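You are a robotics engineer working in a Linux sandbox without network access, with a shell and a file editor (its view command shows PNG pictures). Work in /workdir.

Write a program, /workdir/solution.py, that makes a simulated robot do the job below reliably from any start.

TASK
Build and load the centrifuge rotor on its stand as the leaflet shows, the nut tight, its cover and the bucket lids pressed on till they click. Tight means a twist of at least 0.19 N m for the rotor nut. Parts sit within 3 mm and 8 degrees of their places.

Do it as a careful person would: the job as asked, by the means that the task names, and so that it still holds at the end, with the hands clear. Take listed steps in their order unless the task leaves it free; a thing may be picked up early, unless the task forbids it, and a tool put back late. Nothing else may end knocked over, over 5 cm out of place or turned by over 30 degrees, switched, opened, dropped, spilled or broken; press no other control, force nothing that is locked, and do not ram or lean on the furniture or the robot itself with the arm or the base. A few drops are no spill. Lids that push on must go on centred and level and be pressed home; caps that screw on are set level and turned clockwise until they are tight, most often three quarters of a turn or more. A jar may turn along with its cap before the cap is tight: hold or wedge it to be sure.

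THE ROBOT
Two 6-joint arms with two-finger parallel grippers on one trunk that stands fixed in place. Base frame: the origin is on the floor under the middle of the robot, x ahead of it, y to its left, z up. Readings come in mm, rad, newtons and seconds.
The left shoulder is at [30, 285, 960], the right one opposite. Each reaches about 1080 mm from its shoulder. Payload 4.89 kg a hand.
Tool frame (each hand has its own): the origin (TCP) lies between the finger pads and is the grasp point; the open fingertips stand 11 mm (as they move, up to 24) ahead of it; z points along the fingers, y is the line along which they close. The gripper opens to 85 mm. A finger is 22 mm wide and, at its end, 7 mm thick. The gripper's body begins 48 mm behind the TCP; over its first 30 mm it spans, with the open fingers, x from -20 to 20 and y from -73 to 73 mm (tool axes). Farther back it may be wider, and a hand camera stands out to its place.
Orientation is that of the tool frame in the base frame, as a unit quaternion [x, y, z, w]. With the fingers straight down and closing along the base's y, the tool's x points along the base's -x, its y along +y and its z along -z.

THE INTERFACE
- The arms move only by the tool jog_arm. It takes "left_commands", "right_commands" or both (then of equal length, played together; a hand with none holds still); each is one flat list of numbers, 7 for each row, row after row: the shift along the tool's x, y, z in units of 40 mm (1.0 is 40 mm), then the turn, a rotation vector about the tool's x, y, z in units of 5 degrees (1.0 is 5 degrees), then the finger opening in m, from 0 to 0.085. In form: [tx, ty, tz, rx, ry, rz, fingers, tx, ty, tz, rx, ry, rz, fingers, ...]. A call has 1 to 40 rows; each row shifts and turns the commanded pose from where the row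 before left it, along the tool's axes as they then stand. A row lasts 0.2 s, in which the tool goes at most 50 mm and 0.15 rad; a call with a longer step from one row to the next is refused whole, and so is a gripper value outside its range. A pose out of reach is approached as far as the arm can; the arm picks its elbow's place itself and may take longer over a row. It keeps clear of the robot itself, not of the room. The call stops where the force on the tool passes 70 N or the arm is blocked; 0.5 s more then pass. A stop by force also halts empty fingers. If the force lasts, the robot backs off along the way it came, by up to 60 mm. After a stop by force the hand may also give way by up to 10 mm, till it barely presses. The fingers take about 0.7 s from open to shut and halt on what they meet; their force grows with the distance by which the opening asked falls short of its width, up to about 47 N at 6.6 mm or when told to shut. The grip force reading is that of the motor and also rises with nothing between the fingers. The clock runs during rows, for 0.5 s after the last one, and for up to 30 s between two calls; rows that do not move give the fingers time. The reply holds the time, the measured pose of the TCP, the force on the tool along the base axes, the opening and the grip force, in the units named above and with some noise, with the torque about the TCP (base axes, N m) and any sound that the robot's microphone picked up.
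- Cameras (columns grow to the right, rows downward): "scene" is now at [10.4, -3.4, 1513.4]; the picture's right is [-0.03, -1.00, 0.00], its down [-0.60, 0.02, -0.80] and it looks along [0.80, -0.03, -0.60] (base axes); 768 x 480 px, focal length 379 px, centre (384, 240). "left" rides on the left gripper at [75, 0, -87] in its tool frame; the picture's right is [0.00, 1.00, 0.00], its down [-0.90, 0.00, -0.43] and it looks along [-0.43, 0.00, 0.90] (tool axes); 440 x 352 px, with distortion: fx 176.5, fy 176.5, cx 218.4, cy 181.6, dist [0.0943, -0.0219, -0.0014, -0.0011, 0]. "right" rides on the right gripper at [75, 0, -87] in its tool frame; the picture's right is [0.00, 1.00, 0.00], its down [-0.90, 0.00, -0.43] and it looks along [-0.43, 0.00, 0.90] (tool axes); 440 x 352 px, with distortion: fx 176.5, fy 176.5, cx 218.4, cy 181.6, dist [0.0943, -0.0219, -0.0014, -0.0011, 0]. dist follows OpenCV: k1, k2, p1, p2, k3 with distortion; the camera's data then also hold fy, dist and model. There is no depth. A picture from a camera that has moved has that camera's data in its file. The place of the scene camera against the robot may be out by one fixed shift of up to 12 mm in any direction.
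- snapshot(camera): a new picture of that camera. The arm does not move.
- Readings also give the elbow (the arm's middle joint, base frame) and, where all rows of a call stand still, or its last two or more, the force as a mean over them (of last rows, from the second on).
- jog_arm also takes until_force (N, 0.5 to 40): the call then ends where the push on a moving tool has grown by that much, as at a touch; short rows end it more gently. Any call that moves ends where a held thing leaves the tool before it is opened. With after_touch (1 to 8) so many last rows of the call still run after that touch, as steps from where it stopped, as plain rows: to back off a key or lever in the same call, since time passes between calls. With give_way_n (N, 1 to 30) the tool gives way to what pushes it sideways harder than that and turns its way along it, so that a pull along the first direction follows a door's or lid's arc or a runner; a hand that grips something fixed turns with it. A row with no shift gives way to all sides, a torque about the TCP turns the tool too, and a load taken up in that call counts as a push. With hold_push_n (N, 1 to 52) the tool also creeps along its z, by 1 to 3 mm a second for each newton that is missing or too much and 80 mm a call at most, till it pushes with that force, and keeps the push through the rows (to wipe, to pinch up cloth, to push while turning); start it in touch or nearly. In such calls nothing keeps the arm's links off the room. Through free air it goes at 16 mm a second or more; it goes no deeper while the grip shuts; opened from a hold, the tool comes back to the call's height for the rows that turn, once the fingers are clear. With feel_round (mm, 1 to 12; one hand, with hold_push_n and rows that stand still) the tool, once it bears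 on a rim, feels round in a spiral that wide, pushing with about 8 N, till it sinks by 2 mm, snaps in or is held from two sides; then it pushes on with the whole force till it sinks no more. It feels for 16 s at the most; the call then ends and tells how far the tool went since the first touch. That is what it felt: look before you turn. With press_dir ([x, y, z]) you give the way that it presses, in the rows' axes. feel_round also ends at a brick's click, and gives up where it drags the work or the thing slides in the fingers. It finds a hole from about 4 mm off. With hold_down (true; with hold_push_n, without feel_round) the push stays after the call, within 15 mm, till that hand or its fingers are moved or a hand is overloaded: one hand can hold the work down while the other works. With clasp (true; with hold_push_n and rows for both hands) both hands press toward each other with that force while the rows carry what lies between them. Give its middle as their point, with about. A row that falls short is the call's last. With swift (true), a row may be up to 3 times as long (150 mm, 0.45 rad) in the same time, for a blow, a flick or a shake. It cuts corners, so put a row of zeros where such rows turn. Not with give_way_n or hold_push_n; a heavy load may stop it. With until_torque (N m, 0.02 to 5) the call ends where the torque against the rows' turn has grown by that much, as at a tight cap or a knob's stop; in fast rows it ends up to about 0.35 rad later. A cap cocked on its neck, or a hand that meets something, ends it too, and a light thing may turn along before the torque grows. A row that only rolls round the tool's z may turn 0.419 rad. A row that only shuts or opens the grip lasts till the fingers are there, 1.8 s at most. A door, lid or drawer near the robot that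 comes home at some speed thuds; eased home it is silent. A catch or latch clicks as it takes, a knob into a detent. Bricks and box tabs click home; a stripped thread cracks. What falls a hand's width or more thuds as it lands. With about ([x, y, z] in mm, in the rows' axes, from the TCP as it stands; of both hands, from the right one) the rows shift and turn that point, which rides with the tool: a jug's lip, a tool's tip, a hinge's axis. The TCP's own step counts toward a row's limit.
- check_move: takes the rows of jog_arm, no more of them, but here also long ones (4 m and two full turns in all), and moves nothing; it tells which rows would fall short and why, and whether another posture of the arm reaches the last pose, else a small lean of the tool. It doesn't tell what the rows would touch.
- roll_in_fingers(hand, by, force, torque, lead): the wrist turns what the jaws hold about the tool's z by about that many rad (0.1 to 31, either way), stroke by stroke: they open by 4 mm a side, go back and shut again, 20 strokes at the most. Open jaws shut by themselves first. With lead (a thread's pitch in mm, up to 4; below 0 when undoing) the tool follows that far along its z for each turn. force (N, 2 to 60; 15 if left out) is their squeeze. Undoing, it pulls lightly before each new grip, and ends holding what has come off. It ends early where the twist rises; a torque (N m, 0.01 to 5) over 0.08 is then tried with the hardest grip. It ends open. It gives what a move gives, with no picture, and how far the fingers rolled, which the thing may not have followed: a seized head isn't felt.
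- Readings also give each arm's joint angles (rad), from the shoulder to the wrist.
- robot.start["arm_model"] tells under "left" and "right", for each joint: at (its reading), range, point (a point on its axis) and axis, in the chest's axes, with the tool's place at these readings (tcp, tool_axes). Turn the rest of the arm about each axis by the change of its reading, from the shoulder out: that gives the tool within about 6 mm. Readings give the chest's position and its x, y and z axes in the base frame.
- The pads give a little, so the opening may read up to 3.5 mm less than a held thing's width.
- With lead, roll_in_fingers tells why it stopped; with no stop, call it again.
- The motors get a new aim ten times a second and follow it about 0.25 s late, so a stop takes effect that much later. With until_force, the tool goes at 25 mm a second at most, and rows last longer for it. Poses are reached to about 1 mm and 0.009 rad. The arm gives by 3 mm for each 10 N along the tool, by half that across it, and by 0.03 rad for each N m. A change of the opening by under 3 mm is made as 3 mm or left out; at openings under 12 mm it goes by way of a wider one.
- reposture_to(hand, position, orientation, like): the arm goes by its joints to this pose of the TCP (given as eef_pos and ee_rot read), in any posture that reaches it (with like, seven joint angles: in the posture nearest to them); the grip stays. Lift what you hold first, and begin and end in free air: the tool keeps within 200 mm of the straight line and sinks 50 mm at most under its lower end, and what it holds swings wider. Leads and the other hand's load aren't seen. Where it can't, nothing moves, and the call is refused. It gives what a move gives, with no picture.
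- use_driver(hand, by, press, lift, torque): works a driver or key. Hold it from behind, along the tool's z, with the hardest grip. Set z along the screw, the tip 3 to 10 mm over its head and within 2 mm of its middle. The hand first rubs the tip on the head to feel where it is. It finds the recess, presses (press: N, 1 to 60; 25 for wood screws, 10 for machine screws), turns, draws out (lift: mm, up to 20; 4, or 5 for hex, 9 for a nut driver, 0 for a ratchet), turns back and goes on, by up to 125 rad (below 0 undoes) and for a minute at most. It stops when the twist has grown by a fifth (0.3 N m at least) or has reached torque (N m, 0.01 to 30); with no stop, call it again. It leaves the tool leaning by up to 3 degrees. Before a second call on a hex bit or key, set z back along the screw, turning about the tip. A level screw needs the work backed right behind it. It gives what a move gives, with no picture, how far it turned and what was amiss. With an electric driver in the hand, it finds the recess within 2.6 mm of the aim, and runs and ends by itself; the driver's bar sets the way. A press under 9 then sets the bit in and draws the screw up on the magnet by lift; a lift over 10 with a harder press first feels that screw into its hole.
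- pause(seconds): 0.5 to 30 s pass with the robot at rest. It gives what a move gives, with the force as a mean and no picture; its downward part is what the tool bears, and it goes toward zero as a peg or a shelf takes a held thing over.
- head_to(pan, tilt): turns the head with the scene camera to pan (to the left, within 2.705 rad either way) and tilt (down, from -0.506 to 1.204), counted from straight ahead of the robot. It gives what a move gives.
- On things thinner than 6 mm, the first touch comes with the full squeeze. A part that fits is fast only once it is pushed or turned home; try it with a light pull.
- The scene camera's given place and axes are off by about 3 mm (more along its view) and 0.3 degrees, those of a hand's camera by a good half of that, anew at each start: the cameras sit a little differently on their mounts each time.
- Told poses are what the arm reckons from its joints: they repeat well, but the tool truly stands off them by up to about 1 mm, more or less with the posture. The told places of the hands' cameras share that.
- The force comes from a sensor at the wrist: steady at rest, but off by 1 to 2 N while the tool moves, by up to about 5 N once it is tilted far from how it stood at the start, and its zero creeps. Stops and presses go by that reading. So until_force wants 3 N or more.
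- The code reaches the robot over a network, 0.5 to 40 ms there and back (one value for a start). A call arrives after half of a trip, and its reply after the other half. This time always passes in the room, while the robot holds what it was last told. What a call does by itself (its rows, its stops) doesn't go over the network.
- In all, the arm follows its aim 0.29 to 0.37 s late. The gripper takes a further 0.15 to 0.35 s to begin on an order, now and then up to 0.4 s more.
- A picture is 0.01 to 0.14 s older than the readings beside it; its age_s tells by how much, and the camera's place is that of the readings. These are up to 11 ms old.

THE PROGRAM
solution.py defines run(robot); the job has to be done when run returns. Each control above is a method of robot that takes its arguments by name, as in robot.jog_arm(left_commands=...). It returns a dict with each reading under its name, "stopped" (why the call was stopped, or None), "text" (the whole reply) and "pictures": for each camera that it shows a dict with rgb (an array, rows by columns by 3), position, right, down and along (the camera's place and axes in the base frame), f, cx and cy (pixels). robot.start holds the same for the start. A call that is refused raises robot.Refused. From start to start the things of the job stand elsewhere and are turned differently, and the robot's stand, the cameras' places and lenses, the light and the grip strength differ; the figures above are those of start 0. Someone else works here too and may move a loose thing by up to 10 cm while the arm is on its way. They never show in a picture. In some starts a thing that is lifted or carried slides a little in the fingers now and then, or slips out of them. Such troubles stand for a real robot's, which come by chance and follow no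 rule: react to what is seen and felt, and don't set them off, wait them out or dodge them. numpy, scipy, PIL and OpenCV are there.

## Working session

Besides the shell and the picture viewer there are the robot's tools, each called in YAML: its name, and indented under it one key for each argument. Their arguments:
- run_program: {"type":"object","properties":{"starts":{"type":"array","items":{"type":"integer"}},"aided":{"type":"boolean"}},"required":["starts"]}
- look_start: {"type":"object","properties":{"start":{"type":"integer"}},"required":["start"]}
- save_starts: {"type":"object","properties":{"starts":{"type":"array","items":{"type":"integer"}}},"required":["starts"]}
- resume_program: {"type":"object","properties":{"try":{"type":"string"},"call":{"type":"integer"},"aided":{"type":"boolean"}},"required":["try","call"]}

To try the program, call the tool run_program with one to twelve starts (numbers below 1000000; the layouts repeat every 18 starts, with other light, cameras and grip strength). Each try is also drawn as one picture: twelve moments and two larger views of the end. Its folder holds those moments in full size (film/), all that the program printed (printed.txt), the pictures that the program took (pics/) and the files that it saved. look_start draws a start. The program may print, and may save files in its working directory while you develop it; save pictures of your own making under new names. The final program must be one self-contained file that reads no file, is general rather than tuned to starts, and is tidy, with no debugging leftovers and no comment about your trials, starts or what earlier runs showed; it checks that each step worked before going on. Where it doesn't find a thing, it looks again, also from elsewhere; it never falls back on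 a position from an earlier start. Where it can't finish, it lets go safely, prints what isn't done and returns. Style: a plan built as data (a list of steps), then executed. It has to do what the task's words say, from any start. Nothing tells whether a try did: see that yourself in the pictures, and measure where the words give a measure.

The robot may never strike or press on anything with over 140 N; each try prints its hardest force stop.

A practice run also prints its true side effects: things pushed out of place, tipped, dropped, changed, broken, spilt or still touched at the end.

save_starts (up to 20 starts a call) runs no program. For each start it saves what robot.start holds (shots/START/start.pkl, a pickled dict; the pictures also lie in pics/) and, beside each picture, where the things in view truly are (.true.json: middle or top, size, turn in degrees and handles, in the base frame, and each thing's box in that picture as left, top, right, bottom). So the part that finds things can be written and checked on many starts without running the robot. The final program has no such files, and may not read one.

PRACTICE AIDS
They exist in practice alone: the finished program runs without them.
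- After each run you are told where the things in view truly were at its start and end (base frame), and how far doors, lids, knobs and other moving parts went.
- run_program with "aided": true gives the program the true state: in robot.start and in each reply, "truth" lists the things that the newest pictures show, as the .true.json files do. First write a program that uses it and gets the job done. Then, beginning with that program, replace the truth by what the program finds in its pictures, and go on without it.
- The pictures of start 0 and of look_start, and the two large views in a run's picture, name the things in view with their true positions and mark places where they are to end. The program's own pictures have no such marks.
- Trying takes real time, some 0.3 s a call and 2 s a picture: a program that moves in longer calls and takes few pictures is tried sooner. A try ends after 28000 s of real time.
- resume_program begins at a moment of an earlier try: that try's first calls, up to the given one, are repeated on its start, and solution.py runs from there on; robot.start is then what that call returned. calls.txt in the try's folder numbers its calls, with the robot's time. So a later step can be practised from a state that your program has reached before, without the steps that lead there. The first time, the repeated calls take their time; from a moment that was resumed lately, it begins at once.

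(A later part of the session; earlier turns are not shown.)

```bash
cd /workdir; cat src/30_vision.py src/35_finding.py
```

```text
# -------------------------------------------------------------------- vision

TONES = {
    "dark": (-0.36, -0.40, -0.24),
    "light": (0.36, 0.40, 0.24),
    "yellow": (0.5, 0.4, -0.9),
    "red": (1.0, -0.7, -0.3),
    "brown": (0.85, -0.4, -1.0),
    "green": (-0.7, 1.0, -0.3),
    "blue": (-0.7, -0.5, 1.2),
}
CHANCE = 0.35  # the share of a shape's edge points that may fit where the shape is not


class View:
    """A picture, white-balanced on the bench, with its camera's lens and pose."""

    def __init__(self, picture):
        rgb = np.asarray(picture["rgb"], np.float32)
        level = rgb.mean(-1)
        plain = (level >= np.percentile(level, 60)) & (np.ptp(rgb, axis=-1) <= 0.25 * level)
        self.rgb = rgb / np.median(rgb[plain] if plain.any() else rgb.reshape(-1, 3), axis=0).clip(20)
        self.smooth = cv2.GaussianBlur(self.rgb, (0, 0), 0.7)
        self.glare = cv2.blur(rgb.min(-1), (3, 3)) >= 248
        u, _, vt = np.linalg.svd(np.array([picture[k] for k in ("right", "down", "along")], float).T)
        self.told = pose(picture["position"])
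        self.told[:3, :3] = u @ vt
        self.pose = self.told
        self.focal = np.array([picture["f"], picture.get("fy", picture["f"])], float)
        self.centre = np.array([picture["cx"], picture["cy"]], float)
        self.dist = np.array(picture.get("dist", np.zeros(5)), float)
        self.size = np.array(rgb.shape[1::-1])
        self.free = np.ones(rgb.shape[:2], np.uint8)
        self.screens = []

    @property
    def eye(self):
        return self.pose[:3, 3]

    def bend(self, xy):
        k1, k2, p1, p2, k3 = self.dist
        x, y = xy[..., 0], xy[..., 1]
        r2 = x * x + y * y
        rc = np.minimum(r2, 3.0)
        gain = 1 + rc * (k1 + rc * (k2 + rc * k3))
        return np.stack([x * gain + 2 * p1 * x * y + p2 * (rc + 2 * np.minimum(x * x, 3)),
                         y * gain + 2 * p2 * x * y + p1 * (rc + 2 * np.minimum(y * y, 3))], -1)

    def pixels(self, local):
        """Pixels of points that are given in the camera's frame."""
        return self.bend(local[..., :2] / np.maximum(local[..., 2:], 1.0)) * self.focal + self.centre

    def project(self, points):
        return self.pixels(apply(inverse(self.pose), points))

    def on_level(self, pixels, z):
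        """Where the sight lines through these pixels meet the height z."""
        goal = (np.asarray(pixels, float) - self.centre) / self.focal
        xy = goal.copy()
        for _ in range(12):
            xy += 0.9 * (goal - self.bend(xy))
        ray = np.concatenate([xy, np.ones_like(xy[..., :1])], -1) @ self.pose[:3, :3].T
        return self.eye + ray * (z - self.eye[2]) / np.minimum(ray[..., 2:], -1e-3)

    def index(self, pixels):
        at = np.clip(np.rint(pixels), 0, self.size - 1).astype(int)
        return at[..., 1], at[..., 0]

    def shows(self, pixels, border=2):
        inside = ((pixels >= border) & (pixels <= self.size - 1 - border)).all(-1)
        return inside & (self.free[self.index(pixels)] > 0)

    def colours(self, pixels, image=None):
        image = self.smooth if image is None else image
        where = [pixels[..., 1], pixels[..., 0]]
        return np.stack([map_coordinates(image[..., c], where, order=1, mode="nearest") for c in range(3)], -1)

    def outline(self, local):
        """Indices of the corners on a convex body's outline, clockwise in the picture."""
        flat = local[:, :2] / np.maximum(local[:, 2:], 1.0)
        return cv2.convexHull(flat.astype(np.float32), returnPoints=False)[:, 0]

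    def mask(self, shape, at, grow=0):
        """The pixels that a shape covers."""
        out = np.zeros_like(self.free)
        for solid in shape.solids:
            local = apply(inverse(self.pose) @ at, solid.corners)
            if (local[:, 2] > 5).all():
                polygon = np.rint(self.pixels(subdivide(local[self.outline(local)])).clip(-2000, 2000) * 8)
                cv2.fillPoly(out, [polygon.astype(np.int32)], 1, shift=3)
        kernel = cv2.getStructuringElement(cv2.MORPH_ELLIPSE, (2 * abs(grow) + 1,) * 2)
        return (cv2.dilate if grow > 0 else cv2.erode)(out, kernel)

    def without(self, placed, grow=3):
        """This view, less the pixels that are covered by these pairs of shape and pose."""
        out = copy.copy(self)
        for shape, at in placed:
            out.free = out.free & (1 - self.mask(shape, at, grow))
        return out

    def behind(self, placed):
        """This view, less what is hidden behind these pairs of shape and pose."""
        out = copy.copy(self)
        out.screens = self.screens + placed
        return out


def edge_points(view, shape, at, spacing=2.0):
    """Visible points on a shape's edges: their places in the shape, pixels, normals and tones."""
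    to_camera = inverse(view.pose) @ at
    eye = inverse(to_camera)[:3, 3]
    lines = [(s.corners[view.outline(apply(to_camera, s.corners))], s.tone, k)
             for k, s in enumerate(shape.solids) if s.tone]
    lines += [(corners[::-1] if eye[2] > corners[0, 2] else corners, tone, -1) for corners, tone in shape.creases]
    lines += [(corners[::-1], tone, -1) for corners, tone in shape.bands]
    found = []
    for corners, tone, owner in lines:
        ring = np.vstack([subdivide(corners), corners[:1]])
        run = np.r_[0, np.cumsum(np.linalg.norm(np.diff(view.pixels(apply(to_camera, ring)), axis=0), axis=1))]
        marks = (np.arange(spacing / 2, min(run[-1], 4000), spacing) + np.array([[0], [-1.5], [1.5]])) % max(run[-1], 1)
        points = np.stack([np.interp(marks, run, ring[:, c]) for c in range(3)], -1)
        found.append((points, np.tile([*TONES.get(tone, (0, 0, 0)), owner], (1, marks.shape[1], 1))))
    points, tags = (np.concatenate(column, axis=1) for column in zip(*found))
    local = apply(to_camera, points)
    pixels = view.pixels(local)
    tangent = pixels[2] - pixels[1]
    length = np.linalg.norm(tangent, axis=1)
    normals = tangent[:, ::-1] * [1, -1] / length.clip(1e-6)[:, None]
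    points, pixels, tones, owners = points[0], pixels[0], tags[0, :, :3], tags[0, :, 3]
    keep = view.shows(pixels) & (local[0, :, 2] > 10) & (length > 2.5)
    for k, solid in enumerate(shape.solids):
        outlines = (0.3, np.inf) if solid.tone else (0.0, 1.0)
        for rival, (grow, reach) in ((owners < 0, (-0.3, 1.0)), ((owners >= 0) & (owners != k), outlines)):
            test = keep & rival
            if test.any():
                keep[test] = ~solid.crosses(eye, points[test], grow, reach)
    for screen, stands in view.screens:
        to_screen = inverse(stands) @ at
        for solid in screen.solids:
            keep[keep] = ~solid.crosses(apply(to_screen, eye), apply(to_screen, points[keep]), 1.0, 0.98)
    return points[keep], pixels[keep], normals[keep], tones[keep]


def find_edges(view, pixels, normals, tones, span):
    """For each point, how far out along its normal the nearest clear edge lies, and its strength."""
    step = 0.5
    offsets = np.arange(-span - 1.5, span + 1.51, step)
    line = pixels[:, None] + offsets[None, :, None] * normals[:, None]
    side = normals[:, None, ::-1] * [1, -1]
    profile = sum(view.colours(line + k * side) for k in (-1, 0, 1)) / 3
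    fall = (profile[:, :-4] - profile[:, 4:]) / 2
    plain = ~tones.any(-1)
    strength = np.where(plain[:, None], np.linalg.norm(fall, axis=-1) / 1.7, (fall * tones[:, None]).sum(-1))
    before, here, after = strength[:, :-2], strength[:, 1:-1], strength[:, 2:]
    offsets = offsets[3:-3]
    peaks = np.where((here >= before) & (here > after), here, 0) * view.shows(line[:, 3:-3], 1)
    best = np.argmax(peaks * np.exp(-(offsets / span) ** 2), axis=1)
    pick = np.arange(len(best)), best
    bow = np.minimum(before[pick] - 2 * here[pick] + after[pick], -1e-6)
    return offsets[best] + step * np.clip((before[pick] - after[pick]) / (2 * bow), -1, 1), peaks[pick].clip(0)


@dataclass
class Fit:
    """Fitted values, and for each shape how far each of its edge points bears them out."""
    values: np.ndarray
    borne: list

    def support(self, which=slice(None)):
        borne = np.concatenate(self.borne[which])
        return float(borne.mean()) if len(borne) >= 8 else 0.0


def fit_edges(layout, spread, spans=(6, 3, 2, 1.5), start=None):
    """Fits the values for which shapes lie on the edges in their pictures.

    layout(values) lists (view, camera pose, shape, shape's pose); `spread` is how far from zero
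    each value is expected to lie. An edge of no set tone may be lost in glare, where it counts as chance.
    """
    spread = np.asarray(spread, float)
    values = np.zeros(len(spread)) if start is None else np.array(start, float)
    for span in spans:
        seen, glaring = [], []
        for view, camera, shape, at in layout(values):
            view.pose = camera
            points, pixels, normals, tones = edge_points(view, shape, at)
            offsets, strength = find_edges(view, pixels, normals, tones, span)
            seen.append((points, normals, pixels + offsets[:, None] * normals, strength))
            glaring.append(view.glare[view.index(pixels)] & ~tones.any(-1))
        strength = np.concatenate([s[3] for s in seen])
        trust = np.clip((strength - 0.008) / 0.04, 0, 1)

        def misses(v):
            return np.concatenate([((view.pixels(apply(inverse(camera) @ at, points)) - goal) * normals).sum(-1)
                                   for (view, camera, _, at), (points, normals, goal, _) in zip(layout(v), seen)])

        miss = misses(values)
        slope = np.stack([(misses(values + 0.01 * e) - miss) / 0.01 for e in np.eye(len(values))], -1)
        change = np.zeros(len(values))
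        for width in np.geomspace(span / 2, max(0.35, span / 6), 6):
            weight = trust / (1 + ((miss + slope @ change) / width) ** 2) ** 2 / 0.5 ** 2
            normal = slope.T @ (slope * weight[:, None]) + np.diag(spread ** -2)
            change = -np.linalg.solve(normal, slope.T @ (weight * miss) + values / spread ** 2)
        values = values + change
        miss = miss + slope @ change
    borne = np.where((np.abs(miss) < 0.9) & (strength > 0.015), 1, CHANCE * np.concatenate(glaring))
    return Fit(values, np.split(borne, np.cumsum([len(s[0]) for s in seen])[:-1]))


def best_shift(view, shape, at, shifts):
    """Of these shifts of a shape, the one that lays its edges on the strongest edges in the picture."""
    points, _, normals, tones = edge_points(view, shape, at, 3.0)
    if not len(points):
        return shifts[0] * 0, 0.0
    pixels = view.project(apply(at, points)[None] + shifts[:, None])
    fall = (view.colours(pixels - normals) - view.colours(pixels + normals)) / 2
    strength = np.where(tones.any(-1), (fall * tones).sum(-1), np.linalg.norm(fall, axis=-1) / 1.7)
    scores = (np.tanh(strength / 0.06) * view.shows(pixels)).mean(-1)
    return shifts[np.argmax(scores)], float(scores.max())


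def grid(*spans):
    """All shifts on a grid, from one (half width, step) for each axis."""
    axes = [np.arange(-half, half + step / 2, step) for half, step in spans]
    return np.stack(np.meshgrid(*axes, indexing="ij"), -1).reshape(-1, len(axes))


def from_above(view, centre, half, scale):
    """The picture laid out on the level plane through `centre`: colours, what is seen, and places."""
    steps = np.arange(-half, half + scale / 2, scale)
    places = centre + np.stack(np.meshgrid(steps, steps, [0.0], indexing="ij"), -1)[:, :, 0]
    local = apply(inverse(view.pose), places)
    pixels = view.pixels(local)
    seen = view.shows(pixels, 1) & (local[..., 2] > 20)
    maps = pixels.astype(np.float32)
    return cv2.remap(view.smooth, maps[..., 0], maps[..., 1], cv2.INTER_LINEAR), seen, places


def spots(view, mark, centre, half, most=8):
    """Places where a round mark stands out from the ring around it, the clearest first."""
    tone, inner, outer, around = mark
    scale = max(1.0, outer / 8)
    colours, seen, places = from_above(view, centre, half, scale)
    channel = (colours @ np.float32(TONES[tone])) * seen
    n = math.ceil(around / scale)
    radius = np.hypot(*np.mgrid[-n:n + 1, -n:n + 1]) * scale
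    means = []
    for kernel in ((radius >= inner) & (radius < outer), (radius > outer + 1) & (radius <= around)):
        kernel = np.float32(kernel) / kernel.sum()
        share, total = (cv2.filter2D(np.float32(a), -1, kernel, borderType=cv2.BORDER_CONSTANT) for a in (seen, channel))
        means.append(np.where(share > 0.6, total / share.clip(0.1), np.nan))
    contrast = np.nan_to_num(means[0] - means[1]).astype(np.float32)
    peaks = (contrast >= cv2.dilate(contrast, np.ones((2 * n + 1,) * 2))) & (contrast > 0.04)
    return places[peaks][np.argsort(-contrast[peaks])[:most]]


# ------------------------------------------------------------ finding things

STILL = np.zeros((1, 3))


@dataclass
class Sighting:
    pose: np.ndarray
    support: float
    count: int

    @property
    def weight(self):
        """How far the share of fitting edge points stands out from chance."""
        return (self.support - CHANCE) * math.sqrt(self.count)

    @property
    def sure(self):
        return self.weight >= 3 or self.support >= (0.85 if is_leaning(self.pose) else 0.72)


def fit_resting(view, shape, guess, turn=1e-3):
    """Fits a shape that rests near the guessed pose, and may be turned by about `turn` from it."""
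    middle, ground = apply(guess, shape.corners.mean(0)), apply(guess, shape.corners)[:, 2].min()
    lean = 8 if is_leaning(guess) else 1e-3

    def place(v):
        at = pose(middle + v[:3], v[3:]) @ shifted(guess, -middle)
        return shifted(at, UP * (ground + v[2] - apply(at, shape.corners)[:, 2].min()))

    fit = fit_edges(lambda v: [(view, view.pose, shape, place(v))], [8, 8, 0.4, lean, lean, turn], (3, 2, 1.5))
    return Sighting(place(fit.values), fit.support(), len(fit.borne[0]))


def pin_shine(view, at, height):
    """How brightly something like a pair of pins stands out on a lying bucket, this far from its foot."""
    points = np.array([circle(27.5, height + off, 120) for off in (0, -7, 7)])
    pixels = view.project(apply(at, points))
    level = view.colours(pixels).mean(-1)
    clear = view.shows(pixels).all(0) & (np.abs(points[0, :, 0]) < 20.5)
    clear &= ~BUCKET.solids[0].crosses(apply(inverse(at), view.eye), points[0], 0)
    return float(((level[0] - level[1:].max(0)).clip(0) * clear).reshape(2, -1).sum(0).max())


def looks_hollow(view, at):
    """Whether the upper end of a cover is much darker in its middle than on its rim."""
    top = upright((*at[:2, 3], apply(at, COVER.corners)[:, 2].max()))
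    middle, rim = (np.median(view.colours(view.project(apply(top, circle(radius, 0))))[:, 0]) for radius in (7, 13))
    return middle < 0.78 * rim


def fit_part(view, kind, guess, turn=1e-3):
    """Fits a loose part. It fits the worse for signs that it is really the other way round."""
    tilt = tilt_of(guess)
    sighting = fit_resting(view, kind.shape if is_standing(guess) else kind.bare, guess, turn)
    if kind.shape is BUCKET and tilt > 60:
        right, wrong = (pin_shine(view, sighting.pose, height) for height in (PIN_HEIGHT, kind.height - PIN_HEIGHT))
        sighting.support -= np.clip(2 * (wrong - right - 0.03), 0, 0.3)
    if kind.shape is COVER and abs(tilt - 90) > 70 and looks_hollow(view, sighting.pose) != (tilt > 90):
        sighting.support -= 0.6
    return sighting


def has_colour(view, kind, at):
    _, inner, outer, _ = kind.mark
    tone, least = kind.colour
    pixels = view.project(apply(at, circle((inner + outer) / 2, kind.height, 24)))
    pixels = pixels[view.shows(pixels, 1)]
    return len(pixels) >= 10 and np.median(view.colours(pixels) @ TONES[tone]) > least


def best_turn(view, shape, at, turns):
    """The pose, turned about its own axis by the one of these turns that fits the picture best."""
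    return max((at @ pose(turn=(0, 0, turn)) for turn in turns), key=lambda p: best_shift(view, shape, p, STILL)[1])


def turn_to_pins(view, at, turns):
    """A bucket's pose, turned to where its pins show."""
    rough = best_turn(view, PINS, at, turns)
    fit = fit_edges(lambda v: [(view, view.pose, PINS, rough @ pose(turn=(0, 0, v[0])))], [3], (2, 1.5))
    return rough @ pose(turn=(0, 0, fit.values[0]))


def find_parts(view, kind, centre, half):
    """Parts of this kind that stand on the bench within `half` of `centre`, the surest first."""
    found = []
    for top in spots(view, kind.mark, centre + UP * (kind.raised + kind.height), half, kind.count + 10):
        guess = upright(top - UP * kind.height)
        if not has_colour(view, kind, guess):
            continue
        if kind.shape is ROTOR:
            sighting = fit_resting(view, ROTOR, best_turn(view, ROTOR, guess, range(0, 90, 2)), 10)
        else:
            shift, _ = best_shift(view, kind.shape, guess, grid((8, 1), (8, 1), (0, 1)))
            sighting = fit_part(view, kind, shifted(guess, shift))
        if sighting.count >= 20 and sighting.support >= 0.5 and has_colour(view, kind, sighting.pose):
            if kind.shape is BUCKET:
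                sighting.pose = turn_to_pins(view, sighting.pose, range(0, 180, 3))
            found.append(sighting)
    return sorted(found, key=lambda s: -s.support)


def find_leaning(view, kind, centre, half):
    """Tall parts of this kind that lean on something."""
    poses = [kind.resting(centre, tilt, yaw) for tilt in (12, 28) for yaw in range(0, 360, 30)]
    tops = [apply(at, UP * kind.height) for at in poses]
    shifts = grid((6, 2), (6, 2), (0, 1))
    for pixel in view.project(spots(view, kind.mark, centre + UP * kind.height, half, 3)):
        guesses = [shifted(at, view.on_level(pixel, top[2]) - top) for at, top in zip(poses, tops)]
        if has_colour(view, kind, guesses[0]):
            fits = [fit_part(view, kind, shifted(guess, best_shift(view, kind.bare, guess, shifts)[0])) for guess in guesses]
            sighting = max(fits, key=lambda s: s.weight)
            if sighting.count >= 20 and sighting.support >= 0.5:
                yield sighting


def has_patch(view, kind, at):
    least, radius, height = kind.patch
    pixels = view.project(apply(at, UP * height) + circle(radius / 3, 0, 12))
    pixels = pixels[view.shows(pixels, 1)]
    return len(pixels) >= 6 and np.percentile(view.colours(pixels) @ TONES[kind.colour[0]], 70) > least


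def find_inverted(view, kind, centre, half):
    """Parts of this kind that stand on their head."""
    for top in spots(view, kind.mark, centre + UP * kind.height, half, kind.count + 4):
        guess = pose(top, (0, 180, 0))
        if has_patch(view, kind, guess):
            shift, _ = best_shift(view, kind.shape, guess, grid((10, 1), (10, 1), (0, 1)))
            yield fit_part(view, kind, shifted(guess, shift))


def find_lying(view, kind, centre, half, tilt):
    """Parts of this kind that lie on their side, each both ways round."""
    _, radius, height = kind.patch
    lying = kind.resting(centre, tilt)
    patch, shape = apply(lying, UP * height), kind.bare
    shifts = grid((radius // 4 * 2 + 4, 2), (radius // 4 * 2 + 4, 2), (0, 1))
    yaws = np.linspace(0, 360, 24 + int(kind.height / 5) * 2, endpoint=False)
    for spot in spots(view, (kind.colour[0], 0, radius, 1.3 * radius), patch, half, kind.count + 8):
        guesses = [upright(spot, yaw) @ shifted(lying, -patch) for yaw in yaws]
        if has_patch(view, kind, guesses[0]):
            tries = [best_shift(view, shape, guess, shifts) for guess in guesses]
            first = max(range(len(tries)), key=lambda k: tries[k][1])
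            for k in (first, first - len(tries) // 2):
                yield fit_part(view, kind, shifted(guesses[k], tries[k][0]), 10)


def find_fallen(view, kind, centre, half):
    sightings = [sighting for tilt in kind.tilts for sighting in find_lying(view, kind, centre, half, tilt)]
    if kind.patch and kind.height < 50:
        sightings += find_inverted(view, kind, centre, half)
    return [s for s in sightings if s.count >= 30 and s.support >= 0.5 and has_patch(view, kind, s.pose)
            and view.shows(view.project(apply(s.pose, kind.shape.surface))).mean() > 0.7]


def find_near(view, kind, at):
    """A part that is still about where it was."""
    stands = is_standing(at)
    guess = shifted(at, best_shift(view, kind.shape if stands else kind.bare, at, grid((5, 1), (5, 1), (0, 1)))[0])
    sighting = fit_part(view, kind, guess, 1e-3 if stands and kind.shape is not ROTOR else 4)
    sighting.pose[2, 3] = at[2, 3]
    coloured = has_colour(view, kind, sighting.pose) if stands else has_patch(view, kind, sighting.pose)
    found = [sighting] if sighting.count >= 20 and sighting.support >= 0.5 and (coloured or sighting.weight > 4) else []
    if is_leaning(at):
        ground = np.append(kind.middle(at)[:2], apply(at, kind.shape.corners)[:, 2].min())
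        found += [s for s in find_leaning(view, kind, ground, 70) if norm(kind.middle(s.pose) - kind.middle(at)) < 20]
    return found


def find_stand(view, centre, half):
    """The stand, by its dark blue base plate."""
    colours, seen, places = from_above(view, centre + UP * 9, half, 4.0)
    navy = np.float32((colours[..., 2] > 1.2 * colours[..., 0]) & (colours[..., 2] < 0.8) & seen)
    share = cv2.blur(navy, (40, 40))
    guess = upright(places[np.unravel_index(np.argmax(share), share.shape)] - UP * 9)
    if share.max() < 0.3:
        return None
    shifts = grid((24, 2), (24, 2), (0, 1))
    tries = [(turned, *best_shift(view, STAND, turned, shifts))
             for turned in (guess @ pose(turn=(0, 0, turn)) for turn in range(-45, 45, 3))]
    turned, shift, _ = max(tries, key=lambda t: t[2])
    sighting = fit_resting(view, STAND, shifted(turned, shift), 5)
    return sighting if sighting.support >= 0.35 else None


def fingers_in(views, mount):
    """A view that shows only the open fingertips, before the lightest ground that these views give."""
    view = copy.copy(views[0])
    view.smooth = np.max([v.smooth for v in views], axis=0)
    view.pose = mount
    row = round(view.project([0, 0, fingertip(OPEN)])[1])
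    view.free = np.zeros_like(view.free)
    view.free[row - 22:row + 30] = 1
    return view


def calibrate(views, mount, stand):
    """Fits a hand camera's pose on the tool, and the stand's pose, to views of the stand and the fingertips."""
    fingers = fingers_in(views, mount)
    mount = shifted(mount, -best_shift(fingers, FINGERTIPS, np.eye(4), grid((6, 0.75), (6, 0.75), (6, 1.5)))[0])
    for view in views:
        view.pose = view.tool @ mount
    stand = shifted(stand, np.median([best_shift(v, STAND, stand, grid((24, 1.5), (24, 1.5), (6, 3)))[0] for v in views], 0))

    def unpack(v):
        return shifted(mount, v[:3]) @ pose(turn=v[3:6]), shifted(stand, v[6:9]) @ pose(turn=(0, 0, v[9]))

    def layout(v):
        camera, place = unpack(v)
        return [(fingers, camera, FINGERTIPS, np.eye(4))] + [
            (view, view.tool @ camera, STAND, shifted(place, v[10 + 3 * k:13 + 3 * k])) for k, view in enumerate(views)]

    fit = fit_edges(layout, [3] * 3 + [0.4] * 3 + [10] * 3 + [3] + [0.8] * 3 * len(views), (6, 4, 3, 2, 1.5))
    return (*unpack(fit.values), fit.support())


def fit_held(view, kind, shape, grip, spread, spans):
    """Fits a part in the fingers; its pose is in the tool's frame."""
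    about = pose(UP * fingertip(kind.width))

    def place(v):
        return about @ pose(v[:3], v[3:]) @ inverse(about) @ grip

    fit = fit_edges(lambda v: [(view, view.pose, shape, view.tool @ place(v))], spread, spans)
    return Sighting(place(fit.values), fit.support(), len(fit.borne[0]))
```

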